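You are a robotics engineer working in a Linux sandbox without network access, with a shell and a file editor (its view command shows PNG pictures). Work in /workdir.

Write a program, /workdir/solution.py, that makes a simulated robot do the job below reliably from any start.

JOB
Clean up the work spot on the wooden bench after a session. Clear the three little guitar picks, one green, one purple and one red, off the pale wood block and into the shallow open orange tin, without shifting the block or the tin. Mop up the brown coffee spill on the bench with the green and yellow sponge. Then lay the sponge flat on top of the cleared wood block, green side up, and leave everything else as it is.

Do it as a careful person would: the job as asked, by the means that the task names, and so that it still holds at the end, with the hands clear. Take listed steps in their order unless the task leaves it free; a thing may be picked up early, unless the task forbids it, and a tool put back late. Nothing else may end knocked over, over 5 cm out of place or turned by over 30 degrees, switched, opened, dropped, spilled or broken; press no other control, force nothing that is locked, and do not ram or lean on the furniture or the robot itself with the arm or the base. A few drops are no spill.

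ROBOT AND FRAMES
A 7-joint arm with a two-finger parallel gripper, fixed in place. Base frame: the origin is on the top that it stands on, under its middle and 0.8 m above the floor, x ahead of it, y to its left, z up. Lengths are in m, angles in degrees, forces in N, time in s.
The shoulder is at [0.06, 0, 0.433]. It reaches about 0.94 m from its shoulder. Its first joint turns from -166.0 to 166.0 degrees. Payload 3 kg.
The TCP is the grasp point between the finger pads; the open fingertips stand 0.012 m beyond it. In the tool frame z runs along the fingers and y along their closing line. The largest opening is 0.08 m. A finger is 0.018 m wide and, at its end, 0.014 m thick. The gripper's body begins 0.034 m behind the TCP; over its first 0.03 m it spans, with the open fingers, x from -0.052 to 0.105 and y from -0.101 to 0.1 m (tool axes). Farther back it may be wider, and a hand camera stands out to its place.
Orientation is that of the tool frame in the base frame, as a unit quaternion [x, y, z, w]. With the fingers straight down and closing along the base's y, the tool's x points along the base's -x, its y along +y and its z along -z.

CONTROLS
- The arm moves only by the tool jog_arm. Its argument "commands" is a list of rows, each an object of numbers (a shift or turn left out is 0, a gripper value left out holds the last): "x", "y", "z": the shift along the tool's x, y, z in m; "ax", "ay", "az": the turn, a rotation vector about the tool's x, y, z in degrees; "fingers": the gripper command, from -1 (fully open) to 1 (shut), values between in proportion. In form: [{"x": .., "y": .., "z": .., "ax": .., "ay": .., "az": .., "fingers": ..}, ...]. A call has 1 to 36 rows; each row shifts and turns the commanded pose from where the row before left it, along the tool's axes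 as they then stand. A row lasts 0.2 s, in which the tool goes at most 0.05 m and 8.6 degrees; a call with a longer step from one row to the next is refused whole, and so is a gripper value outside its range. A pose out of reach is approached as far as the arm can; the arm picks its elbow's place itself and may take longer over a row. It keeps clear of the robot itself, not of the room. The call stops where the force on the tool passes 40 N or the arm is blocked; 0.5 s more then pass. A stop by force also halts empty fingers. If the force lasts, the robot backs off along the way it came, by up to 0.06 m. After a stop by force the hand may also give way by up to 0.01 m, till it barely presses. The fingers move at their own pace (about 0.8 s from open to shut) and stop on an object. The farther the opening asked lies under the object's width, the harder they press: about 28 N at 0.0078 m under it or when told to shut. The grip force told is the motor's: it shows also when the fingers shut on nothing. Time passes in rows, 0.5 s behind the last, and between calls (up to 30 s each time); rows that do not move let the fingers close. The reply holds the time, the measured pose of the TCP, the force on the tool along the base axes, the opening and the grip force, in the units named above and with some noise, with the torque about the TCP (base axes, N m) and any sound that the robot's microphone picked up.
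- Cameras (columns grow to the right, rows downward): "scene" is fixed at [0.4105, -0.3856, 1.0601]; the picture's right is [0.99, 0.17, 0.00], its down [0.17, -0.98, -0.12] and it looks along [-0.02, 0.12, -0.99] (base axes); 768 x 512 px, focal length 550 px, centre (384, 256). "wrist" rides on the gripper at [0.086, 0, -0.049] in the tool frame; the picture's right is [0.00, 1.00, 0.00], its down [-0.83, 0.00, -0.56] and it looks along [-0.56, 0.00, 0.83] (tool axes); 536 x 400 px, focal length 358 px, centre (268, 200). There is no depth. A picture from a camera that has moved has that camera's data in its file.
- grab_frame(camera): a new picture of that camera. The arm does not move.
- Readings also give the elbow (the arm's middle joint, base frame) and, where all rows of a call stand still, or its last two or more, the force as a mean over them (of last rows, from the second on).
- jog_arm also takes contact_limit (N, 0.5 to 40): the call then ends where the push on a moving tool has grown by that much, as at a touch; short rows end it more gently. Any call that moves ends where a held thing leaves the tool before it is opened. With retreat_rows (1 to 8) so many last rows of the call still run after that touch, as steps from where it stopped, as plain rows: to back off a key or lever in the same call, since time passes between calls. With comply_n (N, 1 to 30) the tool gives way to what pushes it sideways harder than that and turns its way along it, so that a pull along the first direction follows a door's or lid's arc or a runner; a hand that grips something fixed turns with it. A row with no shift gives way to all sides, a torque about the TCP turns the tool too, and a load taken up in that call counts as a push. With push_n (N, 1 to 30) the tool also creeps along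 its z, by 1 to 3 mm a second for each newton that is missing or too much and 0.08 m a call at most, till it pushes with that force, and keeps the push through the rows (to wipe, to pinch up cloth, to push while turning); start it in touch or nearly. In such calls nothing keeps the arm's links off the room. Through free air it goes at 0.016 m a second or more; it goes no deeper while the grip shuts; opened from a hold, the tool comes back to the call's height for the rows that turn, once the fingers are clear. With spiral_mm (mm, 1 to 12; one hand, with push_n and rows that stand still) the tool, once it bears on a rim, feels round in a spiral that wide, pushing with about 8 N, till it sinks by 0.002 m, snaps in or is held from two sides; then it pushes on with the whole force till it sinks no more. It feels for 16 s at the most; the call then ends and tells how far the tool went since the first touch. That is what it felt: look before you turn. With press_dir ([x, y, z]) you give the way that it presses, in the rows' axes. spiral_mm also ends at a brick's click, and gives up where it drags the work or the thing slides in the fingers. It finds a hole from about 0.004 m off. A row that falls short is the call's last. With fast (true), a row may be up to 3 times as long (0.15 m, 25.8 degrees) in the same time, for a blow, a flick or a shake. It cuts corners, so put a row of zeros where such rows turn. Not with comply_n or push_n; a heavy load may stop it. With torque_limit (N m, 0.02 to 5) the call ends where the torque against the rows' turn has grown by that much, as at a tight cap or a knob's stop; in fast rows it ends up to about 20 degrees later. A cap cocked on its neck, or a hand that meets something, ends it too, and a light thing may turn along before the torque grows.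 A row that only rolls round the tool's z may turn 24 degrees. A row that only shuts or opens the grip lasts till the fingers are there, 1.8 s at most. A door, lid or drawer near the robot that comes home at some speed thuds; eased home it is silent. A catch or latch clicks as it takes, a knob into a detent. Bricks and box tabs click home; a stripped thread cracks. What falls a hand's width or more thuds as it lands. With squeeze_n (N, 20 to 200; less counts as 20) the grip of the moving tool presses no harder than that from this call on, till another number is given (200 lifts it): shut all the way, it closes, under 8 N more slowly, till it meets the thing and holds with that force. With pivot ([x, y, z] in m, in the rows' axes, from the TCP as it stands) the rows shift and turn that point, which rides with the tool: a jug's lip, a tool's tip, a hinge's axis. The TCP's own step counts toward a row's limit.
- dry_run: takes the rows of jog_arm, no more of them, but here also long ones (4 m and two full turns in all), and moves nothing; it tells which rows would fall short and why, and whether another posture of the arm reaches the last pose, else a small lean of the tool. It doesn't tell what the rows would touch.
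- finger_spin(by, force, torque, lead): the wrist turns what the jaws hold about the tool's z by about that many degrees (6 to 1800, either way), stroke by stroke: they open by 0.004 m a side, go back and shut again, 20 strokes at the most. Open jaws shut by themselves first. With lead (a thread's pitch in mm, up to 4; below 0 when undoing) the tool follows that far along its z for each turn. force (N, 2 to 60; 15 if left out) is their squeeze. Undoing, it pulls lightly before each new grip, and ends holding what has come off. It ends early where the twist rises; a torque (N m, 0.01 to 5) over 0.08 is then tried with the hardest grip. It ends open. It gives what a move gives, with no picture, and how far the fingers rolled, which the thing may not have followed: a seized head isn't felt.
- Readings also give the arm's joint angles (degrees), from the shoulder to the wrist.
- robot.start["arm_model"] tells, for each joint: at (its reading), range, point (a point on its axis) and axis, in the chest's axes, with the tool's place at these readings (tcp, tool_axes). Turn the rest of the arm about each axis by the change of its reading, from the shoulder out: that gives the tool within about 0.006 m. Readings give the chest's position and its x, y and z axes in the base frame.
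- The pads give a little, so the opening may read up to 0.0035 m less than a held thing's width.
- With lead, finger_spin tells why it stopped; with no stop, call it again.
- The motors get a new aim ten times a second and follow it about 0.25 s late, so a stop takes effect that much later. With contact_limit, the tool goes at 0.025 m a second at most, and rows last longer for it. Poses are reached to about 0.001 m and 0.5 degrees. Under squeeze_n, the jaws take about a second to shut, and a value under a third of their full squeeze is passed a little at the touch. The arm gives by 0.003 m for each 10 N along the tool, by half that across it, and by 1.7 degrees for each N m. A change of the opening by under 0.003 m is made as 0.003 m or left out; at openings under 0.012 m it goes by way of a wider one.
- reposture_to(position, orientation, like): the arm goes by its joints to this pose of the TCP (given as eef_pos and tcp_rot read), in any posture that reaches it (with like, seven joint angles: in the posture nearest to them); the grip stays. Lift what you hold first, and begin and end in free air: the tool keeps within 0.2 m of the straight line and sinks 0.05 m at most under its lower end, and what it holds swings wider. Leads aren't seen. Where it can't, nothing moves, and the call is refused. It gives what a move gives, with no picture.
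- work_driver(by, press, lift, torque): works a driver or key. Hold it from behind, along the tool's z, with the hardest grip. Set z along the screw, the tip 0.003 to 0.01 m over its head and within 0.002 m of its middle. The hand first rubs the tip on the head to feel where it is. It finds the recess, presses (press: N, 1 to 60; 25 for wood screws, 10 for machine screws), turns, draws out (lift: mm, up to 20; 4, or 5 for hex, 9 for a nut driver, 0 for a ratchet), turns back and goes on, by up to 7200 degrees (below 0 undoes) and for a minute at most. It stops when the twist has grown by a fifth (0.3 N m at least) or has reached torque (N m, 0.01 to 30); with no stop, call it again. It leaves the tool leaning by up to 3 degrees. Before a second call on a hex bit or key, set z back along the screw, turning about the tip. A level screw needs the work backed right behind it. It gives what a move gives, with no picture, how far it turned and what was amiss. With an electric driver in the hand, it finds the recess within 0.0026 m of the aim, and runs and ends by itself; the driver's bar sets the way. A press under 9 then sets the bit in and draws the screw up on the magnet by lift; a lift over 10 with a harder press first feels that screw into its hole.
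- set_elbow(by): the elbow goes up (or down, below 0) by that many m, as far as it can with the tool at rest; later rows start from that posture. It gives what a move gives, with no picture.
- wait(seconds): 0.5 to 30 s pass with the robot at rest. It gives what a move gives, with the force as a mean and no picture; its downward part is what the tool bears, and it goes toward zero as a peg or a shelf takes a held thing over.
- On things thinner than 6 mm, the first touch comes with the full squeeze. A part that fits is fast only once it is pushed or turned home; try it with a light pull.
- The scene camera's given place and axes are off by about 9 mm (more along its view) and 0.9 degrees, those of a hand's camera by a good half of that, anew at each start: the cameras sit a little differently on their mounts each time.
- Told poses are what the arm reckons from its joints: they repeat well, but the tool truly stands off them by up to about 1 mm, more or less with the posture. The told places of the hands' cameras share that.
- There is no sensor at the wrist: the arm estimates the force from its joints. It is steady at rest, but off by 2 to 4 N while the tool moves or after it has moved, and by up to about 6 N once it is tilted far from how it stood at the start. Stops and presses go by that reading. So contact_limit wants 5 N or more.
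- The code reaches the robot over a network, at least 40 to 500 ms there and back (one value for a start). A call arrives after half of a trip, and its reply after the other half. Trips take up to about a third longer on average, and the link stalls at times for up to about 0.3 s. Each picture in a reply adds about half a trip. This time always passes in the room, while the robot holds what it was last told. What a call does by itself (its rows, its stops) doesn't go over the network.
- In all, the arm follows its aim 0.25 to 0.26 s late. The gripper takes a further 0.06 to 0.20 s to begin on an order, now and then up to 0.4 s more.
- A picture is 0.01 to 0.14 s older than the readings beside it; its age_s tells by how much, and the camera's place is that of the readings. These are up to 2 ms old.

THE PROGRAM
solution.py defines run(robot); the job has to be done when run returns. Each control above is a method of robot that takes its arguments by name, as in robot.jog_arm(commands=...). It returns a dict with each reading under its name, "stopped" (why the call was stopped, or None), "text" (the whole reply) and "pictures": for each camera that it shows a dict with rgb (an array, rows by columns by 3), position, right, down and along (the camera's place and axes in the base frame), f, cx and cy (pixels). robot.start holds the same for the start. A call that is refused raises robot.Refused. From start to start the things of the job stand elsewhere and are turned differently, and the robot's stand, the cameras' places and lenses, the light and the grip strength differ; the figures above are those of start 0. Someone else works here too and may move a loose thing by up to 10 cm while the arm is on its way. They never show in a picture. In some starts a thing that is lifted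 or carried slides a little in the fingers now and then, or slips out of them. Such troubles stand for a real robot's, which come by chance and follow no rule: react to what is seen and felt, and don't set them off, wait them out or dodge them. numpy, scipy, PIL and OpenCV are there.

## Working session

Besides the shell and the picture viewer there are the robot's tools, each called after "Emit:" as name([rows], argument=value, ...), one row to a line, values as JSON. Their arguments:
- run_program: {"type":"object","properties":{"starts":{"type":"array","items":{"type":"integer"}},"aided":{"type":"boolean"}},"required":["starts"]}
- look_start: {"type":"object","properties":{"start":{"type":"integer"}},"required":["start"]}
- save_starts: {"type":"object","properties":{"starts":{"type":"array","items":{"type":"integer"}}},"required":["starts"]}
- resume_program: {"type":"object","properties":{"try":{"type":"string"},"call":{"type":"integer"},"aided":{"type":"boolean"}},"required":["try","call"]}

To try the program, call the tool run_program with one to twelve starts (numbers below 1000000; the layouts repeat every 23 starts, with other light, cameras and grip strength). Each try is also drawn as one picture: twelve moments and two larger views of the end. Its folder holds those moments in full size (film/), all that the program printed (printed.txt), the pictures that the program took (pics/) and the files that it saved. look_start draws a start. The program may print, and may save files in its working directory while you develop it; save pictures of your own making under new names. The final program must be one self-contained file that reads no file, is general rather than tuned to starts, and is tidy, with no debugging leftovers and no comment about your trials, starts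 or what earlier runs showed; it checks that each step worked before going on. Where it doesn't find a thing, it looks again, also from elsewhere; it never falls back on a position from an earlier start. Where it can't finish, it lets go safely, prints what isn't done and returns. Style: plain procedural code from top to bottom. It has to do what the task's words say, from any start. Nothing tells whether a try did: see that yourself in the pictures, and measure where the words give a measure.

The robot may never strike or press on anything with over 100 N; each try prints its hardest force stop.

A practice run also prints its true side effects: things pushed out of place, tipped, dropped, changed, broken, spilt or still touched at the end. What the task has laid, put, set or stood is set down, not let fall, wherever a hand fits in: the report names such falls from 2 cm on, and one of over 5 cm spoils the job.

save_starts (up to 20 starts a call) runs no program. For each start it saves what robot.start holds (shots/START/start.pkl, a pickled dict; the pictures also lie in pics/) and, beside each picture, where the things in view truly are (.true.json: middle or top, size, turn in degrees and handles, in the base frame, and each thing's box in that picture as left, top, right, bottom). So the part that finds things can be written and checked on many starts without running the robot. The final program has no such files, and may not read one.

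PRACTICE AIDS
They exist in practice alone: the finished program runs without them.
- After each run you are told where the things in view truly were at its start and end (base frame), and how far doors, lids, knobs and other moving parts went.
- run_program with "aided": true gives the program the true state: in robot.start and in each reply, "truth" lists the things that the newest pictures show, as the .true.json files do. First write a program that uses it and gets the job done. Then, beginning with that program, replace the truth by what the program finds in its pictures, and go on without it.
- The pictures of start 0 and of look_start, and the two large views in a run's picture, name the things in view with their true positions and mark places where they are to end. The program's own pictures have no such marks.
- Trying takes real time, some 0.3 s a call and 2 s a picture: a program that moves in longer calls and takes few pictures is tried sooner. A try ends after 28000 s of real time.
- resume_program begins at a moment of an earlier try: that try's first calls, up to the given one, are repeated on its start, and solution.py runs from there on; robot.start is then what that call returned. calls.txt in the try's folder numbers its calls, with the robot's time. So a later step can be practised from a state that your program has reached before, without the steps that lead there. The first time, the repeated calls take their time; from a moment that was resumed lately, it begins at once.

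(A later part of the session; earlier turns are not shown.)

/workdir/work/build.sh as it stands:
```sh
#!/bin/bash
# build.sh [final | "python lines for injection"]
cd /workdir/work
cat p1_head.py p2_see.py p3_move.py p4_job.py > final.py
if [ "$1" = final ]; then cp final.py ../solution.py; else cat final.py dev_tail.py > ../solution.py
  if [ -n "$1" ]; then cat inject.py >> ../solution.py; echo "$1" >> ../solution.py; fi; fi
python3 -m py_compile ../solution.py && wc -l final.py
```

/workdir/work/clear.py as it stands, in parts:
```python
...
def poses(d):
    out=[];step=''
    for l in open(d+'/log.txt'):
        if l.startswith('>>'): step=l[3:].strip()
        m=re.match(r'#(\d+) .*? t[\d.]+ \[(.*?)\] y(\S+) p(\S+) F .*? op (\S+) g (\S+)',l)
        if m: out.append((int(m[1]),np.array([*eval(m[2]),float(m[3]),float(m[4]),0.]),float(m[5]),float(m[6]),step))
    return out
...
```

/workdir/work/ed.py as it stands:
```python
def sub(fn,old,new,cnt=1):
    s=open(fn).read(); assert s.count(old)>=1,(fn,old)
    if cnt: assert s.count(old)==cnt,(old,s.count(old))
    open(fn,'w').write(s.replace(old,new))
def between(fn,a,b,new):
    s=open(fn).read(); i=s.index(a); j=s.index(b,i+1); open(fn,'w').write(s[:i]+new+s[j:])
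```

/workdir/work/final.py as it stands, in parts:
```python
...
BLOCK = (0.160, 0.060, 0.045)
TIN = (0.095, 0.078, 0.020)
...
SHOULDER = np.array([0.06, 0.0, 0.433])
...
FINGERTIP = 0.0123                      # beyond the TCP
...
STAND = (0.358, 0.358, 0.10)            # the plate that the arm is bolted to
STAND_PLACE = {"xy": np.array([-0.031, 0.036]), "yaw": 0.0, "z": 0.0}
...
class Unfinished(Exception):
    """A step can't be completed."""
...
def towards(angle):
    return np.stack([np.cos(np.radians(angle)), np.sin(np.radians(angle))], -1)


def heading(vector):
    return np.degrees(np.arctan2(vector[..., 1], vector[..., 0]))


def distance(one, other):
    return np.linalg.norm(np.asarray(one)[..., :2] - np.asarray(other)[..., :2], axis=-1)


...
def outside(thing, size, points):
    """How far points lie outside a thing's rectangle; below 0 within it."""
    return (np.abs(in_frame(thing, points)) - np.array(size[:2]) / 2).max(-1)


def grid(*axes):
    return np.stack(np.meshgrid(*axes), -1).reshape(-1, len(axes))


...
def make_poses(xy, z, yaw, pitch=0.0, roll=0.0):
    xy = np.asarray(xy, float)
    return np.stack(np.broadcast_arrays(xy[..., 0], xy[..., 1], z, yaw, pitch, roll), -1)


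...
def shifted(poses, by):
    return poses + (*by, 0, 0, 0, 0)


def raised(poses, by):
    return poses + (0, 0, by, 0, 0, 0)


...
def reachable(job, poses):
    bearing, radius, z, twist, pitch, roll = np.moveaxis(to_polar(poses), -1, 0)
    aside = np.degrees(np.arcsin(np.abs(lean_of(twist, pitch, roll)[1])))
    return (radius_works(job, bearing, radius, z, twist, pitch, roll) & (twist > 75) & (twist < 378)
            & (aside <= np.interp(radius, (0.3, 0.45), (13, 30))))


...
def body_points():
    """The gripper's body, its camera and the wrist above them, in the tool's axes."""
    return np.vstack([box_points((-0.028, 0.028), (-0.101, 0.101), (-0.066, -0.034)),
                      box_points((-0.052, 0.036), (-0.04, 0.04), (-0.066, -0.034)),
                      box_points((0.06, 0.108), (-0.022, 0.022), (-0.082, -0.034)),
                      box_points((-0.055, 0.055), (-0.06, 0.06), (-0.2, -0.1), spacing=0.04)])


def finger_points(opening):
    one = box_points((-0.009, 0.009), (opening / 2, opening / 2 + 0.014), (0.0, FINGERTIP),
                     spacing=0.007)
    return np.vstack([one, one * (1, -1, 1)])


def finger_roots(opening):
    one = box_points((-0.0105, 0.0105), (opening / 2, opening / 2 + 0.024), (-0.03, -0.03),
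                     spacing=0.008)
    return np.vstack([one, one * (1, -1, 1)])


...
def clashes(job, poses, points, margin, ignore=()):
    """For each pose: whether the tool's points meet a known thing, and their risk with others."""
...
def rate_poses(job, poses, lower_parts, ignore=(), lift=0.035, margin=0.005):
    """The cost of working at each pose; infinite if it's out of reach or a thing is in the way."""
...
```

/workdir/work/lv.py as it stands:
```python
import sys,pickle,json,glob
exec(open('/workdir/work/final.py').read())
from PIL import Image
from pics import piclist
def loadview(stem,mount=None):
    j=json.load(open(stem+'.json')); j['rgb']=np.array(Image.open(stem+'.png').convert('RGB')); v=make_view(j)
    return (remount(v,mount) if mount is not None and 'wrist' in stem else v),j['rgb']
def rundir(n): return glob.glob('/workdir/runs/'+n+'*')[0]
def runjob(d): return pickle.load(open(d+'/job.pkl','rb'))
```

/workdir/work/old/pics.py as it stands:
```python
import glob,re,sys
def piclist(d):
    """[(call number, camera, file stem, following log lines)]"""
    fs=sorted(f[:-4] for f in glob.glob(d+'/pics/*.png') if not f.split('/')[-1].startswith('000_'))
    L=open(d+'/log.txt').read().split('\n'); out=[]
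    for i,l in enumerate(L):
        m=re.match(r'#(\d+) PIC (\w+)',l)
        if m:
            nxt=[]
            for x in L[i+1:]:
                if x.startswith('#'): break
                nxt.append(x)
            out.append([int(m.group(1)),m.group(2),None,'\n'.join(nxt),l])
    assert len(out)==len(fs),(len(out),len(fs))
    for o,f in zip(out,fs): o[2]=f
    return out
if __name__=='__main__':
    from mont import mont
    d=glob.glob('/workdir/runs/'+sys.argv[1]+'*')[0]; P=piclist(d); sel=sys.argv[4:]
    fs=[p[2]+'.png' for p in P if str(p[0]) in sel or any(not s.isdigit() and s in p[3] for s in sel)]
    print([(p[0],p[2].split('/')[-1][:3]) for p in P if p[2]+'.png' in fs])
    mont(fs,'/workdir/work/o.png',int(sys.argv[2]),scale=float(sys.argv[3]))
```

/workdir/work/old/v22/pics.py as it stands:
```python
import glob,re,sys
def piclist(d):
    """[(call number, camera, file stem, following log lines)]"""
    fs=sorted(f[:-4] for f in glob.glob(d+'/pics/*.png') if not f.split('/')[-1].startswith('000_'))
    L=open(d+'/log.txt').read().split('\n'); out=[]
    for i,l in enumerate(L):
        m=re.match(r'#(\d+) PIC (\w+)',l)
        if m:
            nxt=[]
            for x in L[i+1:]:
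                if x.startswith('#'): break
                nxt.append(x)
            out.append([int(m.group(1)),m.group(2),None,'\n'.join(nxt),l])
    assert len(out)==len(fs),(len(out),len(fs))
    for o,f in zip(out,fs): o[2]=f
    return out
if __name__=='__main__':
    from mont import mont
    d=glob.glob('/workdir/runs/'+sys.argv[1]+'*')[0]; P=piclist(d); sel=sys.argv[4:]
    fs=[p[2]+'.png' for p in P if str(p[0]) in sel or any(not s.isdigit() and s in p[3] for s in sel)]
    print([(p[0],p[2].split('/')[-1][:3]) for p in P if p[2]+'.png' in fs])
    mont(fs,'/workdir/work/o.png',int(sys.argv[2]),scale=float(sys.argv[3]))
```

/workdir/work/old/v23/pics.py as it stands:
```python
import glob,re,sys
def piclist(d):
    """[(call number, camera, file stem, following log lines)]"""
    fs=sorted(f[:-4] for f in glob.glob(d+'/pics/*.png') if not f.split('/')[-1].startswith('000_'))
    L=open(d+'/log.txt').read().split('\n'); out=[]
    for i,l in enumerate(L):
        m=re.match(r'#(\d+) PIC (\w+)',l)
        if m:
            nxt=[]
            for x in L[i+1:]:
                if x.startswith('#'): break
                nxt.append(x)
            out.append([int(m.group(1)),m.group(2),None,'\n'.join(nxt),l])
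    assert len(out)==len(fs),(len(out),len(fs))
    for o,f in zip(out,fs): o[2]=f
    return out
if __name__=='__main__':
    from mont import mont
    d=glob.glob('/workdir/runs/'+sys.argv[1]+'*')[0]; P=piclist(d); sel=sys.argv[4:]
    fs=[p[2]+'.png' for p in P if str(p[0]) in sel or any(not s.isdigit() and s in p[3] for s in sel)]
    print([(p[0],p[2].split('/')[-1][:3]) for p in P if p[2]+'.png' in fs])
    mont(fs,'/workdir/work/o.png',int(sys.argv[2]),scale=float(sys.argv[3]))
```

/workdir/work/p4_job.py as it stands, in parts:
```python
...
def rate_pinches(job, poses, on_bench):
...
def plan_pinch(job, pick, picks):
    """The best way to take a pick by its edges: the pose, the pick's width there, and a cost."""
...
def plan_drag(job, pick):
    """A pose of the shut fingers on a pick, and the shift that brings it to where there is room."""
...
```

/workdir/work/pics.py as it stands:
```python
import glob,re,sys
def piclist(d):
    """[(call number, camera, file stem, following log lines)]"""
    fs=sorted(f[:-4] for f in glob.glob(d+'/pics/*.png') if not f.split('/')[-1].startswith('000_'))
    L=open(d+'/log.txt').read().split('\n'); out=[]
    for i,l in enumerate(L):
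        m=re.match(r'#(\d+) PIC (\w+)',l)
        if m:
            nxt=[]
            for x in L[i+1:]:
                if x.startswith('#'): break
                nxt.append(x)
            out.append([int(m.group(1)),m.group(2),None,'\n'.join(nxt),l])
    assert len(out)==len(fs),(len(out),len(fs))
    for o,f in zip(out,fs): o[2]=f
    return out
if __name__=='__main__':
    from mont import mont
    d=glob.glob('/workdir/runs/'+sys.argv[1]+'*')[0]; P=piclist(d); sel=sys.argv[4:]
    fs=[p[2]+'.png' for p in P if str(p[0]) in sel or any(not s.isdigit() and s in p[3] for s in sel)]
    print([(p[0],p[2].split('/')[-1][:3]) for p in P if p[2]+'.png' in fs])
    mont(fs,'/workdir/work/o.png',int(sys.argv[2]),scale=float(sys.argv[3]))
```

```bash
cd /workdir/work; python3 - <<'E'
exec(open('/workdir/work/lv.py').read())
job=runjob(rundir('044_start271'))
fingers = np.vstack([finger_points(0.0), finger_roots(0.0)])
yaws=np.arange(0,360,15)
for xy in ((.226,.162),(.22,0),(.2,.1)):
  print(xy)
  for p in (0,-15,15,25,35):
    s=make_poses(xy,FINGERTIP+.004,yaws,p)
    print(p,''.join('R' if a else '.' for a in reachable(job,s)),''.join('R' if a else '.' for a in reachable(job,raised(s,.02))),''.join('h' if a else '.' for a in clashes(job,s,body_points(),.008,('sponge',))[0]),''.join('h' if a else '.' for a in clashes(job,s,fingers,.005)[0]))
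E
```

```text
(0.226, 0.162)
0 ........................ ........................ ...hhhhhhhhhhhhhhhhhhhh. ........................
-15 RRRRR..................R RRRRR..................R hhhhhhhhhhhhhhhhhhhhhhhh ........................
15 ...........RRRRRRRR..... ...........RRRRRRRR..... hhhhhhhhhhhhhhhhhhhhhhhh ........................
25 .............RRRRR...... .............RRRRR...... hhhhhhhhhhhhhhhhhhhhhhhh ........................
35 ..............RRR....... ..............RRR....... hhhhhhhhhhhhhhhhhhhhhhhh ........................
(0.22, 0)
0 ........................ ........................ ..hhhhhhhhhhhhhhhhhhhhh. ........................
-15 ........................ ........................ ..hhhhhhhhhhhhhhhhhhhhh. ........................
15 ........................ ........................ hhhhhhhhhhhhhhhhhhhhhhhh ........................
25 ........................ ........................ hhhhhhhhhhhhhhhhhhhhhhhh ........................
35 ........................ ........................ hhhhhhhhhh.....hhhhhhhhh ........................
(0.2, 0.1)
0 ........................ ........................ hhhhhhhhhhhhhhhhhhhhhhhh ........................
-15 ........................ ........................ hhhhhhhhhhhhhhhhhhhhhhhh ........................
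15 ........................ ........................ hhhhhhhhhhhhhhhhhhhhhhhh ........................
25 .............RRRR....... .............RRRR....... hhhhhhhhhhhhhhhhhhhhhhhh ........................
35 .............RRR........ .............RRR........ hhhhhhhhhhhhhhhhhhhhhhhh ........................
```

```bash
cd /workdir/work; cat > t_drag.py <<'E'
exec(open('/workdir/work/lv.py').read())
fingers = np.vstack([finger_points(0.0), finger_roots(0.0)])
for run in sys.argv[1:]:
  job=runjob(rundir(run)); print(run,job['block']['xy'],job['tin']['xy'])
  b0=heading(job['block']['xy']-SHOULDER[:2])
  for r in (.17,.185,.2,.215,.23,.245,.26,.275):
    line=''
    for b in np.arange(-20,100,5):
        xy=SHOULDER[:2]+towards(b)*r
        if outside(STAND_PLACE,STAND,xy)<0: line+='#'; continue
        if outside(job['tin'],TIN,xy)<.012 or outside(job['block'],BLOCK,xy)<.012: line+='B'; continue
        if np.isfinite(rate_pinches(job,make_poses(xy,FINGERTIP,np.arange(0,360,5.)),True)).any(): line+='p'; continue
        y,p=grid(np.arange(0,360,15),(0,-15,15,25,35)).T
        if np.isfinite(rate_poses(job,make_poses(xy,.0163,y,p),fingers,lift=.02)).any(): line+='1'; continue
        y,p=grid(np.arange(0,360,5),(0,-12,-20,15,22,30,38)).T
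        if np.isfinite(rate_poses(job,make_poses(xy,.0163,y,p),fingers,lift=.02,margin=.002)).any(): line+='2'; continue
        if np.isfinite(rate_poses(job,make_poses(xy+.007*towards(b),.0163,y,p),fingers,lift=.02,margin=.002)).any(): line+='3'; continue
        line+='.'
    print('%.3f'%r,line)
E
python3 t_drag.py 044_start271 043_start235 043_start239 043_start236
```

```text
044_start271 [0.38180991 0.13119903] [0.10778554 0.26733094]
0.170 11111111122.....########
0.185 1111111122.23....#######
0.200 1111111112...3...#######
0.215 11111112....222...####.#
0.230 11111122.....213..BBBB..
0.245 11111111111111113.BBBB..
0.260 pppppppppBpppppp2.BBBBB2
0.275 ppppppppBBBppppppBBBBBB.
043_start235 [0.32361191 0.50814501] [0.20985586 0.18002884]
0.170 111111111222....########
0.185 111111111122BBB..#######
0.200 11111111111.BBBBB#######
0.215 11111111111.BBBBBB####.#
0.230 11111111111.BBBBBB......
0.245 111111111112BBBBB.......
0.260 pppppppppppBBBBBB3.32222
0.275 ppppppppppppBBBBB221pppp
043_start239 [0.55752044 0.07943556] [0.34677255 0.24170647]
0.170 1111111112223...########
0.185 11111111111223...#######
0.200 11111111111111...#######
0.215 111111111111111...####.#
0.230 1111111111111123........
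0.245 11111111111111123.......
0.260 pppppppppppppppp23.32222
0.275 ppppppppppppppppp221pppp
043_start236 [0.52457371 0.1282354 ] [0.36543001 0.16965808]
0.170 1111111112223...########
0.185 11111111111223...#######
0.200 11111111111121...#######
0.215 111111111111121...####.#
0.230 1111111111111123........
0.245 11111111111111113.......
0.260 pppppppppppppppp23.32222
0.275 ppppppppppppppppp221pppp
```

```bash
cd /workdir/work; python3 - <<'E'
from ed import *
between('p4_job.py','def plan_drag','def drag_pick','''def plan_drag(job, pick):
    """A pose of the shut fingers on a pick, and the shift that brings it to where there is room."""
    def rate(poses):
        fingers = np.vstack([finger_points(0.0), finger_roots(0.0)])
        roomy, tight = (rate_poses(job, poses, fingers, lift=0.02, margin=margin)
                        for margin in (0.005, 0.002))
        return np.minimum(roomy, tight + 2) + np.abs(poses[:, 4]) / 25

    yaws, pitches = grid(np.arange(0, 360, 5), (0, -12, -20, 15, 22, 30, 38)).T
    starts = make_poses(pick["xy"], FINGERTIP + 0.004, yaws, pitches)
    starts = starts[np.argsort(rate(starts))[:30]]
    best, best_cost = None, np.inf
    for way, length in grid(np.arange(0, 360, 30), (0.03, 0.05, 0.08)):
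        shift = length * towards(way)
        strokes = np.linspace(starts, shifted(starts, shift), 4)
        pinches = make_poses(pick["xy"] + shift, FINGERTIP, np.arange(0, 360, 15))
        costs = rate(strokes.reshape(-1, 6)).reshape(4, -1).max(0) + length / 0.03
        costs += np.sort(rate_pinches(job, pinches, True))[4]
        costs += distance(pick["xy"] + shift, job["block"]["xy"]) / 0.05
        if costs.min() < best_cost:
            best, best_cost = (starts[np.argmin(costs)], shift), costs.min()
    if best is None or pick["z"] > 0:
        raise Unfinished("the fingers can't get at a pick")
    return best


''')
E
./build.sh "DROPS=dict(pick=0,sponge=0); _near_base(2)"
python3 - <<'E'
exec(open('/workdir/work/lv.py').read())
import time
np.set_printoptions(suppress=True)
job=runjob(rundir('044_start271'))
for xy in ((.226,.162),(.24,.1),(.24,0),(.25,.05),(.2,.2),(.25,-.05),(.21,.19)):
    t=time.time(); pk={'xy':np.array(xy),'z':0.,'yaw':0.,'misfit':0}
    try: r=plan_drag(job,pk); print(xy,np.round(r[0],3),np.round(r[1],3),plan_pinch(job,dict(pk,xy=pk['xy']+r[1]),[])[2],plan_pinch(job,pk,[])[2],time.time()-t)
    except Unfinished as e: print(xy,e)
E
```

```text
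1770 final.py
(0.226, 0.162) [  0.226   0.162   0.016  20.    -12.      0.   ] [0.   0.03] 2.3308688748720123 inf 2.5310287475585938
(0.24, 0.1) the fingers can't get at a pick
(0.24, 0) [  0.24    0.      0.016 340.    -20.      0.   ] [0.08 0.  ] 0.3559740495823007 inf 2.653421401977539
(0.25, 0.05) [  0.25    0.05    0.016 220.     15.      0.   ] [ 0.069 -0.04 ] 0.36697750065718054 inf 2.4169580936431885
(0.2, 0.2) [  0.2     0.2     0.016   0.    -12.      0.   ] [0.03 0.  ] 2.287799119687316 inf 3.005586862564087
(0.25, -0.05) [  0.25   -0.05    0.016 340.    -12.      0.   ] [0.069 0.04 ] 0.34497670868700625 inf 2.439889907836914
(0.21, 0.19) [  0.21    0.19    0.016   5.    -12.      0.   ] [0.025 0.043] 0.1458352339970658 inf 2.89007568359375
```

Emit:
run_program(starts=[271,235,239,236])

```text
start 271: the program ran to its end; ended at 754 s after 529 calls; force stops 0; side effects: none; picture: runs/045_start271/film.png
truly, at the start (base frame, m): guitar pick middle [0.353, 0.143, 0.046], turned -140.0 degrees; orange pick tin middle [0.108, 0.269, 0.01], turned 39.0 degrees; guitar pick middle [0.382, 0.128, 0.046], turned 0.0 degrees; guitar pick middle [0.408, 0.127, 0.046], turned -109.0 degrees; sponge middle [0.61, 0.037, 0.016]; wood block middle [0.382, 0.13, 0.023], turned 0.0 degrees; egg shaker middle [0.572, 0.15, 0.02], turned 30.0 degrees
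truly, at the end (base frame, m): guitar pick middle [0.104, 0.247, 0.006], turned 63.0 degrees; orange pick tin middle [0.108, 0.269, 0.01], turned 39.0 degrees; guitar pick middle [0.106, 0.266, 0.008], turned 16.0 degrees; sponge middle [0.381, 0.129, 0.061]; wood block middle [0.382, 0.13, 0.023], turned 0.0 degrees; backup drive copy key middle [0.365, 0.332, 0.053], slid to -0.0 (shut 0.0, open 0.002); backup drive erase key middle [0.435, 0.332, 0.053], slid to -0.0 (shut 0.0, open 0.002); egg shaker middle [0.572, 0.15, 0.02], turned 30.0 degrees; rechargeable cell middle [0.145, 0.161, 0.006], turned 0.0 degrees; backup drive middle [0.4, 0.39, 0.025], turned 0.0 degrees; metronome tempo weight middle [0.662, 0.255, 0.14], slid to 0.04 (shut 0.0, open 0.075); metronome release switch middle [0.662, 0.229, 0.036], turned to -7.0 degrees (shut -7.0, open 7.0); metronome pendulum middle [0.662, 0.26, 0.047], turned to -0.0 degrees (shut -32.0, open 32.0); metronome middle [0.662, 0.293, 0.11], turned 0.0 degrees; mug middle [0.14, 0.45, 0.048], turned 40.0 degrees
truly, parts that move: metronome tempo weight slides from 0 (shut) to 75 (open) mm: 40 at the start, 40 to 40 on the way, 40 at the end; backup drive erase key slides from 0 (shut) to 2 (open) mm: -0 at the start, -0 to -0 on the way, -0 at the end; backup drive copy key slides from 0 (shut) to 2 (open) mm: -0 at the start, -0 to -0 on the way, -0 at the end; metronome release switch turns from -7 (shut) to 7 (open) degrees: -7 at the start, -7 to -7 on the way, -7 at the end; metronome pendulum turns from -32 (shut) to 32 (open) degrees: -0 at the start, -0 to -0 on the way, -0 at the end; cell charger refresh key slides from 0 (shut) to 2 (open) mm: -0 at the start, -0 to -0 on the way, -0 at the end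; cell tester test key slides from 0 (shut) to 2 (open) mm: -0 at the start, -0 to -0 on the way, -0 at the end; lead tester test key slides from 0 (shut) to 2 (open) mm: -0 at the start, -0 to -0 on the way, -0 at the end
Not done, or not seen to be: putting all picks into the tin.
t 753.8 cpu 72

start 235: the program ran to its end; ended at 312 s after 185 calls; force stops 0; side effects: none; picture: runs/045_start235/film.png
truly, at the start (base frame, m): guitar pick middle [0.298, 0.495, 0.046], turned -21.0 degrees; orange pick tin middle [0.21, 0.18, 0.01], turned -149.0 degrees; guitar pick middle [0.326, 0.507, 0.046], turned 45.0 degrees; guitar pick middle [0.361, 0.542, 0.046], turned 45.0 degrees; sponge middle [0.413, 0.39, 0.016]; wood block middle [0.325, 0.508, 0.023], turned 45.0 degrees; backup drive copy key middle [0.13, 0.599, 0.053], slid to -0.0 (shut 0.0, open 0.002); rechargeable cell middle [0.135, 0.362, 0.006], turned 45.0 degrees; rechargeable cell middle [0.11, 0.337, 0.006], turned 45.0 degrees; mug middle [-0.113, 0.523, 0.048], turned 85.0 degrees; rechargeable cell middle [0.085, 0.311, 0.006], turned 45.0 degrees; backup drive erase key middle [0.179, 0.648, 0.053], slid to -0.0 (shut 0.0, open 0.002); rechargeable cell middle [0.059, 0.286, 0.006], turned 45.0 degrees; cell tester test key middle [-0.012, 0.248, 0.031], slid to -0.0 (shut 0.0, open 0.002); backup drive middle [0.113, 0.665, 0.025], turned 45.0 degrees; cell tester middle [-0.036, 0.247, 0.014], turned 45.0 degrees
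truly, at the end (base frame, m): sponge middle [0.325, 0.509, 0.061]; wood block middle [0.325, 0.51, 0.023], turned 45.0 degrees; egg shaker middle [0.445, 0.657, 0.02], turned 75.0 degrees; backup drive middle [0.113, 0.665, 0.025], turned 45.0 degrees; metronome release switch middle [0.452, 0.777, 0.036], turned to -7.0 degrees (shut -7.0, open 7.0); metronome pendulum middle [0.431, 0.798, 0.047], turned to -0.0 degrees (shut -32.0, open 32.0); metronome middle [0.408, 0.821, 0.11], turned 45.0 degrees; cell tester test key middle [-0.012, 0.248, 0.031], slid to -0.0 (shut 0.0, open 0.002)
truly, parts that move: backup drive copy key slides from 0 (shut) to 2 (open) mm: -0 at the start, -0 to -0 on the way, -0 at the end; backup drive erase key slides from 0 (shut) to 2 (open) mm: -0 at the start, -0 to -0 on the way, -0 at the end; cell tester test key slides from 0 (shut) to 2 (open) mm: -0 at the start, -0 to -0 on the way, -0 at the end; metronome pendulum turns from -32 (shut) to 32 (open) degrees: -0 at the start, -0 to -0 on the way, -0 at the end; metronome release switch turns from -7 (shut) to 7 (open) degrees: -7 at the start, -7 to -7 on the way, -7 at the end
All done.
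t 311.9 cpu 35

start 239: the program ran to its end; ended at 1101 s after 837 calls; force stops 0; side effects: none; picture: runs/045_start239/film.png
truly, at the start (base frame, m): guitar pick middle [0.534, 0.092, 0.046], turned 9.0 degrees; orange pick tin middle [0.346, 0.241, 0.01], turned -50.0 degrees; guitar pick middle [0.558, 0.078, 0.046], turned 0.0 degrees; guitar pick middle [0.494, 0.069, 0.046], turned 44.0 degrees; sponge middle [0.688, -0.139, 0.016]; wood block middle [0.558, 0.08, 0.023], turned 0.0 degrees; egg shaker middle [0.748, 0.1, 0.02], turned 30.0 degrees; rechargeable cell middle [0.321, 0.11, 0.006], turned 0.0 degrees; rechargeable cell middle [0.285, 0.11, 0.006], turned 0.0 degrees
truly, at the end (base frame, m): guitar pick middle [0.331, 0.224, 0.005], turned 106.0 degrees; orange pick tin middle [0.346, 0.241, 0.01], turned -50.0 degrees; guitar pick middle [0.355, 0.243, 0.005], turned 62.0 degrees; sponge middle [0.555, 0.081, 0.061]; wood block middle [0.558, 0.08, 0.023], turned 0.0 degrees; backup drive erase key middle [0.535, 0.282, 0.053], slid to -0.0 (shut 0.0, open 0.002); backup drive copy key middle [0.465, 0.282, 0.053], slid to -0.0 (shut 0.0, open 0.002); egg shaker middle [0.748, 0.1, 0.02], turned 30.0 degrees; backup drive middle [0.5, 0.34, 0.025], turned 0.0 degrees; metronome tempo weight middle [0.838, 0.205, 0.14], slid to 0.04 (shut 0.0, open 0.075); rechargeable cell middle [0.249, 0.11, 0.006], turned 0.0 degrees; metronome release switch middle [0.838, 0.179, 0.036], turned to -7.0 degrees (shut -7.0, open 7.0); metronome pendulum middle [0.838, 0.21, 0.047], turned to -0.0 degrees (shut -32.0, open 32.0); metronome middle [0.838, 0.243, 0.11], turned 0.0 degrees; rechargeable cell middle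 [0.213, 0.11, 0.006], turned 0.0 degrees; cell tester test key middle [0.136, 0.134, 0.031], slid to -0.0 (shut 0.0, open 0.002)
truly, parts that move: backup drive erase key slides from 0 (shut) to 2 (open) mm: -0 at the start, -0 to -0 on the way, -0 at the end; backup drive copy key slides from 0 (shut) to 2 (open) mm: -0 at the start, -0 to -0 on the way, -0 at the end; metronome tempo weight slides from 0 (shut) to 75 (open) mm: 40 at the start, 40 to 40 on the way, 40 at the end; metronome release switch turns from -7 (shut) to 7 (open) degrees: -7 at the start, -7 to -7 on the way, -7 at the end; metronome pendulum turns from -32 (shut) to 32 (open) degrees: -0 at the start, -0 to -0 on the way, -0 at the end; cell tester test key slides from 0 (shut) to 2 (open) mm: -0 at the start, -0 to -0 on the way, -0 at the end; cell charger refresh key slides from 0 (shut) to 2 (open) mm: -0 at the start, -0 to -0 on the way, -0 at the end
Not done, or not seen to be: putting all picks into the tin.
t 1100.9 cpu 122

start 236: the program ran to its end; ended at 218 s after 168 calls; force stops 0; side effects: none; picture: runs/045_start236/film.png
truly, at the start (base frame, m): guitar pick middle [0.466, 0.12, 0.046], turned 58.0 degrees; orange pick tin middle [0.366, 0.17, 0.01], turned 0.0 degrees; guitar pick middle [0.526, 0.128, 0.046], turned 0.0 degrees; guitar pick middle [0.59, 0.131, 0.046], turned -164.0 degrees; sponge middle [0.505, -0.103, 0.016]; wood block middle [0.526, 0.13, 0.023], turned 0.0 degrees; backup drive copy key middle [0.415, 0.332, 0.053], slid to -0.0 (shut 0.0, open 0.002); backup drive erase key middle [0.485, 0.332, 0.053], slid to -0.0 (shut 0.0, open 0.002); backup drive middle [0.45, 0.39, 0.025], turned 0.0 degrees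; rechargeable cell middle [0.289, 0.16, 0.006], turned 0.0 degrees; rechargeable cell middle [0.253, 0.16, 0.006], turned 0.0 degrees; rechargeable cell middle [0.217, 0.16, 0.006], turned 0.0 degrees; rechargeable cell middle [0.181, 0.16, 0.006], turned 0.0 degrees; mug middle [0.19, 0.45, 0.048], turned 40.0 degrees; egg shaker middle [0.716, 0.15, 0.02], turned 30.0 degrees; metronome tempo weight middle [0.806, 0.255, 0.14], slid to 0.04 (shut 0.0, open 0.075)
truly, at the end (base frame, m): guitar pick middle [0.24, 0.08, 0.001], turned 68.0 degrees; orange pick tin middle [0.366, 0.17, 0.01], turned 0.0 degrees; guitar pick middle [0.222, 0.034, 0.001], turned 63.0 degrees; guitar pick middle [0.37, 0.181, 0.005], turned -142.0 degrees; sponge middle [0.505, -0.103, 0.016]; wood block middle [0.526, 0.13, 0.023], turned 0.0 degrees; rechargeable cell middle [0.289, 0.16, 0.006], turned 0.0 degrees; rechargeable cell middle [0.253, 0.16, 0.006], turned 0.0 degrees; rechargeable cell middle [0.217, 0.16, 0.006], turned 0.0 degrees; rechargeable cell middle [0.181, 0.16, 0.006], turned 0.0 degrees; backup drive copy key middle [0.415, 0.332, 0.053], slid to -0.0 (shut 0.0, open 0.002); backup drive erase key middle [0.485, 0.332, 0.053], slid to -0.0 (shut 0.0, open 0.002); cell tester test key middle [0.104, 0.184, 0.031], slid to -0.0 (shut 0.0, open 0.002); cell tester middle [0.086, 0.2, 0.014], turned 0.0 degrees; backup drive middle [0.45, 0.39, 0.025], turned 0.0 degrees; egg shaker middle [0.716, 0.15, 0.02], turned 30.0 degrees
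truly, parts that move: backup drive copy key slides from 0 (shut) to 2 (open) mm: -0 at the start, -0 to -0 on the way, -0 at the end; backup drive erase key slides from 0 (shut) to 2 (open) mm: -0 at the start, -0 to -0 on the way, -0 at the end; metronome tempo weight slides from 0 (shut) to 75 (open) mm: 40 at the start, 40 to 40 on the way, 40 at the end; metronome release switch turns from -7 (shut) to 7 (open) degrees: -7 at the start, -7 to -7 on the way, -7 at the end; metronome pendulum turns from -32 (shut) to 32 (open) degrees: -0 at the start, -0 to -0 on the way, -0 at the end; cell tester test key slides from 0 (shut) to 2 (open) mm: -0 at the start, -0 to -0 on the way, -0 at the end
Stopped, as the fingers can't get at a pick.
Not done, or not seen to be: putting all picks into the tin; mopping up the spill; laying the sponge on the block.
t 217.6 cpu 25
```

```bash
cd /workdir/work; python3 summ.py 045; for r in 271 235 239 236; do echo == $r; grep -n "INJECT\|plan_drag\|search_picks  ->\|= hover" ../runs/045_start$r/log.txt | cut -c1-190; done; grep -A22 ">> drag_pick" ../runs/045_start239/log.txt | grep -v repo | cut -c1-190 | head -40
```

```text
== 271
95:  = hover_over_pick  -> {yaw:220.8,z:0.045,misfit:0.1689,colour:green,on_wood:True,xy:[0.3544,0.1408],pinch:[0.3551,0.1385,0.0573,513.8262,0.0,0.0],width:0.02439} (1.4s)
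103:INJECT drop near base [0.289,0.0434,0.024,315.0,-15.0,0.0] 0.23303109148453277
129:  = hover_over_pick  -> {yaw:251.7,z:0.045,misfit:0.1629,colour:red,on_wood:True,xy:[0.4114,0.1251],pinch:[0.4138,0.1253,0.0573,318.6971,0.0,0.0],width:0.02439} (0.8s)
137:INJECT drop near base [0.2077,0.1827,0.024,15.0,-15.0,0.0] 0.23492666986791177
161:  = hover_over_pick  -> {yaw:360.1,z:0.045,misfit:0.1136,colour:purple,on_wood:True,xy:[0.3826,0.1306],pinch:[0.3836,0.1328,0.0573,653.0623,0.0,0.0],width:0.02439} (0.9s)
206:  = plan_drag  -> [[0.2866,0.0434,0.0163,290.0,-12.0,0.0],[0.0433,-0.025]] (2.1s)
216:  = hover_over_pick  -> None (2.6s)
232:  = hover_over_pick  -> {yaw:18.67,z:0,misfit:0.2239,colour:green,on_wood:True,xy:[0.2937,0.04],pinch:[0.304,0.0384,0.0123,361.6714,0.0,0.0],width:0.02949} (1.2s)
268:  = hover_over_pick  -> {yaw:39.33,z:0,misfit:0.2689,colour:green,on_wood:True,xy:[0.202,0.2576],pinch:[0.2036,0.2557,0.0123,398.334,0.0,0.0],width:0.03} (1.9s)
302:  = plan_drag  -> [[0.2055,0.1786,0.0163,10.0,-20.0,0.0],[0.03,0.0]] (2.9s)
313:  = hover_over_pick  -> None (3.3s)
329:  = hover_over_pick  -> {yaw:307.4,z:0,misfit:0.2105,colour:red,on_wood:True,xy:[0.2293,0.1782],pinch:[0.2305,0.1803,0.0123,374.4243,0.0,0.0],width:0.02439} (1.6s)
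627:  = search_picks  -> [] (25.0s)
== 235
84:  = hover_over_pick  -> {yaw:45.15,z:0.045,misfit:0.1336,colour:red,on_wood:True,xy:[0.3586,0.5449],pinch:[0.3578,0.5472,0.0573,158.1462,0.0,0.0],width:0.02439} (1.2s)
92:INJECT none
132:  = hover_over_pick  -> {yaw:339.2,z:0.045,misfit:0.179,colour:green,on_wood:True,xy:[0.2989,0.4979],pinch:[0.2988,0.5002,0.0573,408.2237,0.0,0.0],width:0.02446} (1.0s)
140:INJECT none
175:  = hover_over_pick  -> {yaw:43.88,z:0.045,misfit:0.1506,colour:purple,on_wood:True,xy:[0.325,0.5103],pinch:[0.3242,0.5126,0.0573,336.8785,0.0,0.0],width:0.02439} (0.7s)
== 239
96:  = hover_over_pick  -> {yaw:7.842,z:0.045,misfit:0.1742,colour:green,on_wood:True,xy:[0.5341,0.0937],pinch:[0.5348,0.096,0.0573,120.8422,0.0,0.0],width:0.02439} (1.1s)
104:INJECT drop near base [0.2821,0.0487,0.024,240.0,15.0,0.0] 0.22740300008671407
128:  = hover_over_pick  -> {yaw:-0.5407,z:0.045,misfit:0.1158,colour:purple,on_wood:True,xy:[0.5596,0.0814],pinch:[0.5586,0.0836,0.0573,246.4593,0.0,0.0],width:0.02439} (0.9s)
136:INJECT drop near base [0.2638,-0.0055,0.024,150.0,25.0,0.0] 0.20389924602636844
159:  = hover_over_pick  -> {yaw:42.98,z:0.045,misfit:0.1255,colour:red,on_wood:True,xy:[0.4934,0.0706],pinch:[0.4927,0.0729,0.0573,155.9817,0.0,0.0],width:0.02439} (0.6s)
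224:  = search_picks  -> [{yaw:49.77,z:0,misfit:0.1814,colour:red,on_wood:True,xy:[0.436,0.0832]}] (3.3s)
233:  = hover_over_pick  -> {yaw:49.68,z:0,misfit:0.1542,colour:red,on_wood:True,xy:[0.4365,0.0823],pinch:[0.4354,0.0844,0.0123,162.6798,0.0,0.0],width:0.02439} (1.4s)
332:  = search_picks  -> [{yaw:125.7,z:0,misfit:0.2143,colour:green,on_wood:True,xy:[0.2794,0.0424]}] (5.7s)
337:  = plan_drag  -> [[0.2794,0.0424,0.0163,305.0,-12.0,0.0],[0.03,0.0]] (2.4s)
346:  = hover_over_pick  -> None (2.7s)
421:  = search_picks  -> [{yaw:263,z:0,misfit:0.1933,colour:purple,on_wood:True,xy:[0.2551,-0.0029]},{yaw:126.6,z:0,misfit:0.2264,colour:green,on_wood:True,xy:[0.2916,0.0432]}] (5.1s)
427:  = plan_drag  -> [[0.2551,-0.0029,0.0163,140.0,15.0,0.0],[0.0693,0.04]] (2.4s)
441:  = hover_over_pick  -> None (3.2s)
511:  = search_picks  -> [{yaw:262.8,z:0,misfit:0.2192,colour:purple,on_wood:True,xy:[0.2605,0.0024]},{yaw:126,z:0,misfit:0.2702,colour:green,on_wood:True,xy:[0.2918,0.0444]}] (5.2s)
517:  = plan_drag  -> [[0.2605,0.0024,0.0163,340.0,-12.0,0.0],[0.05,0.0]] (2.8s)
529:  = hover_over_pick  -> None (3.6s)
540:  = plan_drag  -> [[0.2908,0.045,0.0163,15.0,-12.0,0.0],[0.03,0.0]] (3.9s)
550:  = hover_over_pick  -> None (4.8s)
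569:  = hover_over_pick  -> {yaw:125.6,z:0,misfit:0.1626,colour:green,on_wood:True,xy:[0.3201,0.0441],pinch:[0.317,0.0423,0.0123,240.6242,0.0,0.0],width:0.02475} (2.0s)
689:  = search_picks  -> [{yaw:259.1,z:0,misfit:0.2359,colour:purple,on_wood:True,xy:[0.2696,0.0036]}] (8.4s)
694:  = plan_drag  -> [[0.2696,0.0036,0.0163,5.0,-12.0,0.0],[0.05,0.0]] (3.4s)
712:  = hover_over_pick  -> None (4.0s)
722:  = plan_drag  -> [[0.2836,0.0045,0.0163,5.0,-12.0,0.0],[0.026,0.015]] (3.5s)
732:  = hover_over_pick  -> None (4.0s)
747:  = hover_over_pick  -> {yaw:260,z:0,misfit:0.1604,colour:purple,on_wood:True,xy:[0.3056,0.0157],pinch:[0.3075,0.0143,0.0123,373.0296,0.0,0.0],width:0.02439} (1.7s)
1029:  = search_picks  -> [] (24.2s)
== 236
89:  = hover_over_pick  -> {yaw:359.5,z:0.045,misfit:0.1237,colour:purple,on_wood:True,xy:[0.5264,0.1308],pinch:[0.5274,0.1329,0.0573,472.4619,0.0,0.0],width:0.02439} (1.1s)
97:INJECT drop near base [0.2284,0.0359,0.024,180.0,35.0,0.0] 0.17215292537653956
120:  = hover_over_pick  -> {yaw:57.44,z:0.045,misfit:0.1438,colour:green,on_wood:True,xy:[0.4645,0.1212],pinch:[0.4632,0.1232,0.0573,170.4383,0.0,0.0],width:0.02439} (0.8s)
128:INJECT drop near base [0.2413,0.0822,0.024,180.0,25.0,0.0] 0.1990378540190358
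150:  = hover_over_pick  -> {yaw:195.9,z:0.045,misfit:0.1362,colour:red,on_wood:True,xy:[0.5909,0.1282],pinch:[0.5906,0.1258,0.0573,488.9254,0.0,0.0],width:0.02439} (0.7s)
238:  = search_picks  -> [{yaw:63.35,z:0,misfit:0.2065,colour:purple,on_wood:True,xy:[0.2213,0.0348]},{yaw:67.63,z:0,misfit:0.231,colour:green,on_wood:True,xy:[0.239,0.0809]}] (4.5s)
>> drag_pick
  = plan_drag  -> [[0.2794,0.0424,0.0163,305.0,-12.0,0.0],[0.03,0.0]] (2.4s)
#243 jog_ 1  t303.0 [0.3431, 0.0931, 0.1301] y-52 p-0 F [1.1, -1.2, -1.6] op 0.0 g 32.2 q [19, 12, -1, 171, -2, -3, -108]   ['mean force: [1.08, -1.2, -1.64]']
#245 jog_ 3  t306.2 [0.2795, 0.0422, 0.0568] y-55 p-12 F [0.2, -0.1, 0.2] op 0.0 g 31.8 q [-30, 38, 34, 170, 33, -19, -157]   
#246 jog_ 24  cont t311.4 [0.2793, 0.0421, 0.0156] y-55 p-12 F [0.2, -0.7, 1.6] op 0.0 g 31.6 q [-26, 49, 28, 164, 30, -24, -158] stopped in row 23: the force on the tool changed by as much 
#247 jog_ 8  cont t313.2 [0.2938, 0.0424, 0.0153] y-55 p-12 F [1.4, 0.5, 2.1] op 0.0 g 31.9 q [-24, 47, 27, 163, 31, -21, -157] stopped in row 6: the force on the tool changed by as much as 
#248 jog_ 2  t314.2 [0.294, 0.042, 0.0542] y-55 p-12 F [0.8, 2.1, -1.8] op 0.0 g 31.9 q [-26, 37, 30, 168, 32, -15, -154]   
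#249 jog_ 1  t315.7 [0.2941, 0.042, 0.0543] y-55 p-12 F [1.3, 2.4, -1.6] op 0.0801 g 0.1 q [-26, 37, 30, 168, 32, -15, -154]   ['mean force: [1.32, 2.44, -1.64]']
  = drag_pick  -> None (2.5s)
  = hover_over_pick  -> None (2.7s)
#250 jog_ 4  t317.2 [0.3425, 0.0508, 0.1652] y-55 p-12 F [2.0, -1.0, 0.0] op 0.0801 g 0.0 q [-25, 1, 37, 170, 35, 18, -147]   
#253 PIC wrist []
  = loose_picks  -> [] (0.5s)
>> tin_shows_all_picks
#254 jog_ 2  t321.7 [0.5682, 0.0639, 0.2197] y-56 p0 F [0.6, -2.5, -2.2] op 0.0801 g 0.2 q [5, 15, 2, 135, -1, 30, -116]   
#257 jog_ 3  t325.4 [0.3723, 0.2374, 0.1297] y-5 p0 F [0.3, -0.6, 0.1] op 0.0801 g 0.0 q [30, 18, 5, 155, -12, 7, -129]   
#258 PIC wrist []
  = see_tin  -> {xy:[0.3462,0.2414],yaw:39.53,z:0,cut:False,misfit:0.6743} (0.0s)
--
>> drag_pick
  = plan_drag  -> [[0.2551,-0.0029,0.0163,140.0,15.0,0.0],[0.0693,0.04]] (2.4s)
#311 jog_ 1  t392.5 [0.3562, 0.0258, 0.1302] y-64 p-0 F [0.2, -1.2, -0.6] op 0.0 g 31.2 q [5, 12, 0, 171, 1, -2, -112]   ['mean force: [0.2, -1.22, -0.6]']
#312 jog_ 1  t393.4 [0.3562, 0.0258, 0.1303] y-64 p-0 F [0.2, -1.2, -0.6] op 0.0 g 31.8 q [5, 12, 0, 171, 1, -2, -112]   
#318 jog_ 3  t401.9 [0.268, -0.0026, 0.0566] y141 p15 F [2.3, 0.0, -0.2] op 0.0 g 31.7 q [-24, 31, 11, 171, -5, -8, 31]   
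#319 jog_ 26  cont t407.6 [0.256, -0.0031, 0.0157] y140 p15 F [0.6, -2.2, 1.0] op 0.0 g 31.1 q [-21, 43, 8, 167, -4, -16, 29] stopped in row 25: the force on the tool changed by as much as w
#320 jog_ 17  cont t409.1 [0.2638, 0.0015, 0.0157] y140 p15 F [1.7, 0.1, 2.0] op 0.0 g 31.6 q [-20, 43, 9, 166, -3, -15, 30] stopped in row 5: the force on the tool changed by as much as was
#321 jog_ 2  t410.0 [0.2656, 0.0022, 0.0547] y140 p15 F [-0.4, 0.5, -0.2] op 0.0 g 31.7 q [-23, 32, 12, 171, -4, -10, 31]   
#322 jog_ 1  t411.8 [0.2657, 0.0022, 0.0544] y140 p15 F [-0.5, 0.4, 0.0] op 0.0801 g 0.1 q [-23, 32, 12, 171, -4, -10, 31]   ['mean force: [-0.49, 0.42, -0.04]']
  = drag_pick  -> None (2.6s)
  = hover_over_pick  -> None (3.2s)
#323 jog_ 4  t413.5 [0.3277, 0.0023, 0.1657] y140 p15 F [0.8, 0.6, -0.3] op 0.0801 g 0.2 q [-60, -1, 61, 170, 27, 24, 15]   
#326 PIC wrist []
  = loose_picks  -> [] (0.4s)
>> tin_shows_all_picks
#327 jog_ 2  t418.7 [0.5402, 0.0905, 0.22] y148 p0 F [-0.2, -1.2, -0.3] op 0.0801 g 0.0 q [10, 12, 0, 140, 0, 28, 42]   
--
>> drag_pick
  = plan_drag  -> [[0.2605,0.0024,0.0163,340.0,-12.0,0.0],[0.05,0.0]] (2.8s)
#379 jog_ 1  t484.7 [0.3561, -0.0343, 0.1305] y-89 p-0 F [0.4, -0.8, 2.0] op 0.0 g 33.4 q [-9, 12, 2, 171, 0, -3, -98]   ['mean force: [0.35, -0.78, 1.94]']
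#380 jog_ 1  t485.5 [0.3562, -0.0342, 0.1305] y-89 p0 F [-0.3, -0.8, 1.6] op 0.0 g 33.1 q [-6, 12, 0, 171, 0, -3, -98]   Traceback (most recent call last):
  File "/workdir/work/summ.py", line 13, in <module>
    if l.startswith('INJECT'): ev.append('!%s-%s@%d'%(*l.split()[1:3],n))
                                         ~~~~~~~~~~~^~~~~~~~~~~~~~~~~~~~
TypeError: not enough arguments for format string
```

```bash
cd /workdir/work; sed -i 's/INJECT none/INJECT no drop/' inject.py; python3 summ.py 045_start271 045_start239 045_start236; for r in 271 239; do grep -n "put_pick\|plan_release\|see_tin\|held thing left\|tin_shows" ../runs/045_start$r/log.txt | cut -c1-150 | tail -22; done; python3 pics.py 045_start271 5 0.6 see_tin; cp o.png o1.png;  python3 pics.py 045_start239 5 0.5 see_tin
```

```text
045_start236 (10.1) h P !drop-near@66 h P !drop-near@86 h P COUNT SEARCH B (11.6) h 
045_start239 (10.5) h P !drop-near@73 h P !drop-near@94 h P slip@115 COUNT SEARCH B (12.2) h P COUNT SEARCH B (12.2) h COUNT SEARCH B (12.0) h COUNT SEARCH B (12.2) h h h P COUNT SEARCH B (12.4) h h h P slip@549 COUNT SEARCH B (12.1) REF@672 notin@781 G W c.85/.85 c.90/.90 B (11.8) D wz0.019
045_start271 (13.3) h P !drop-near@72 h P !drop-near@94 h P h h P slip@164 <heard: thud>@164 h P slip@187 h h P COUNT SEARCH B (13.0) REF@355 SHORT@356 SHORT@357 notin@475 G W c.82/.82 c.99/.99 B (13.1) D wz0.019
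41:  = see_tin  -> {xy:[0.1098,0.2654],yaw:126.5,z:0,cut:False,misfit:1.392} (0.1s)
52:  = see_tin  -> {xy:[0.108,0.2672],yaw:128.1,z:0,cut:False,misfit:1.094} (0.0s)
169:>> put_pick
170:  = plan_release  -> [0.1037,0.2727,0.0217,443.1072,-12.0,0.0] (0.4s)
191:  = see_tin  -> {xy:[0.1078,0.2675],yaw:128.2,z:0,cut:False,misfit:1.036} (0.1s)
193:  = put_pick  -> None (1.7s)
240:>> put_pick
241:  = plan_release  -> [0.1035,0.273,0.0199,443.1832,-12.0,0.0] (0.4s)
246:#164 repo 0  t243.6 [0.1964, 0.2752, 0.28] y80 p-12 F [-2.7, 0.7, -1.3] op 0.0239 g 0.0 q [63, -21, 2, 164, -4, 48, -192] the held thing left the 
249:  = put_pick  -> None (0.6s)
276:>> put_pick
277:  = plan_release  -> [0.1035,0.273,0.0207,443.1832,-12.0,0.0] (0.5s)
283:#187 jog_ 4  t276.6 [0.1035, 0.273, 0.0606] y84 p-12 F [-1.6, 1.1, -0.2] op 0.0244 g 0.0 q [79, 28, -1, 162, -13, 2, -172] stopped in row 4: the h
289:  = put_pick  -> None (0.8s)
337:>> put_pick
338:  = plan_release  -> [0.1035,0.273,0.0205,443.1832,-12.0,0.0] (0.4s)
357:  = see_tin  -> {xy:[0.1078,0.2675],yaw:128.2,z:0,cut:False,misfit:1.083} (0.0s)
359:  = put_pick  -> None (1.8s)
367:>> tin_shows_all_picks
374:  = see_tin  -> {xy:[0.1079,0.2674],yaw:128.3,z:0,cut:False,misfit:1.053} (0.1s)
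398:  = tin_shows_all_picks  -> False (0.9s)
638:  = see_tin  -> None (0.0s)
289:  = tin_shows_all_picks  -> False (0.8s)
352:>> tin_shows_all_picks
358:  = see_tin  -> {xy:[0.3462,0.2414],yaw:39.53,z:0,cut:False,misfit:0.6743} (0.0s)
381:  = tin_shows_all_picks  -> False (0.9s)
447:>> tin_shows_all_picks
453:  = see_tin  -> {xy:[0.3468,0.2409],yaw:39.2,z:0,cut:False,misfit:0.4448} (0.0s)
471:  = tin_shows_all_picks  -> False (0.9s)
577:>> put_pick
578:  = plan_release  -> [0.3251,0.2232,0.0183,219.1995,0.0,0.0] (0.5s)
592:  = see_tin  -> {xy:[0.3469,0.2411],yaw:38.93,z:0,cut:False,misfit:0.3942} (0.0s)
594:  = put_pick  -> None (1.5s)
600:>> tin_shows_all_picks
605:  = see_tin  -> {xy:[0.3473,0.2413],yaw:39.1,z:0,cut:False,misfit:0.4052} (0.0s)
624:  = tin_shows_all_picks  -> False (0.9s)
755:>> put_pick
756:  = plan_release  -> [0.3517,0.2358,0.0183,339.1,0.0,0.0] (0.5s)
760:#549 repo 0  t735.3 [0.3264, 0.0733, 0.0587] y-4 p0 F [-0.1, -2.6, 0.8] op 0.0206 g 0.1 q [17, 33, -2, 167, -2, -20, -158] the held thing left the
762:  = put_pick  -> None (0.7s)
769:>> tin_shows_all_picks
775:  = see_tin  -> {xy:[0.3462,0.2416],yaw:39.7,z:0,cut:False,misfit:0.7205} (0.0s)
798:  = tin_shows_all_picks  -> False (1.0s)
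1037:  = see_tin  -> None (0.0s)
[(26, '032'), (33, '040'), (133, '160'), (239, '277'), (251, '290'), (475, '525')]
[(26, '031'), (33, '039'), (125, '149'), (182, '212'), (192, '223'), (258, '294'), (331, '372'), (428, '474'), (436, '483'), (560, '612'), (781, '837')]
```

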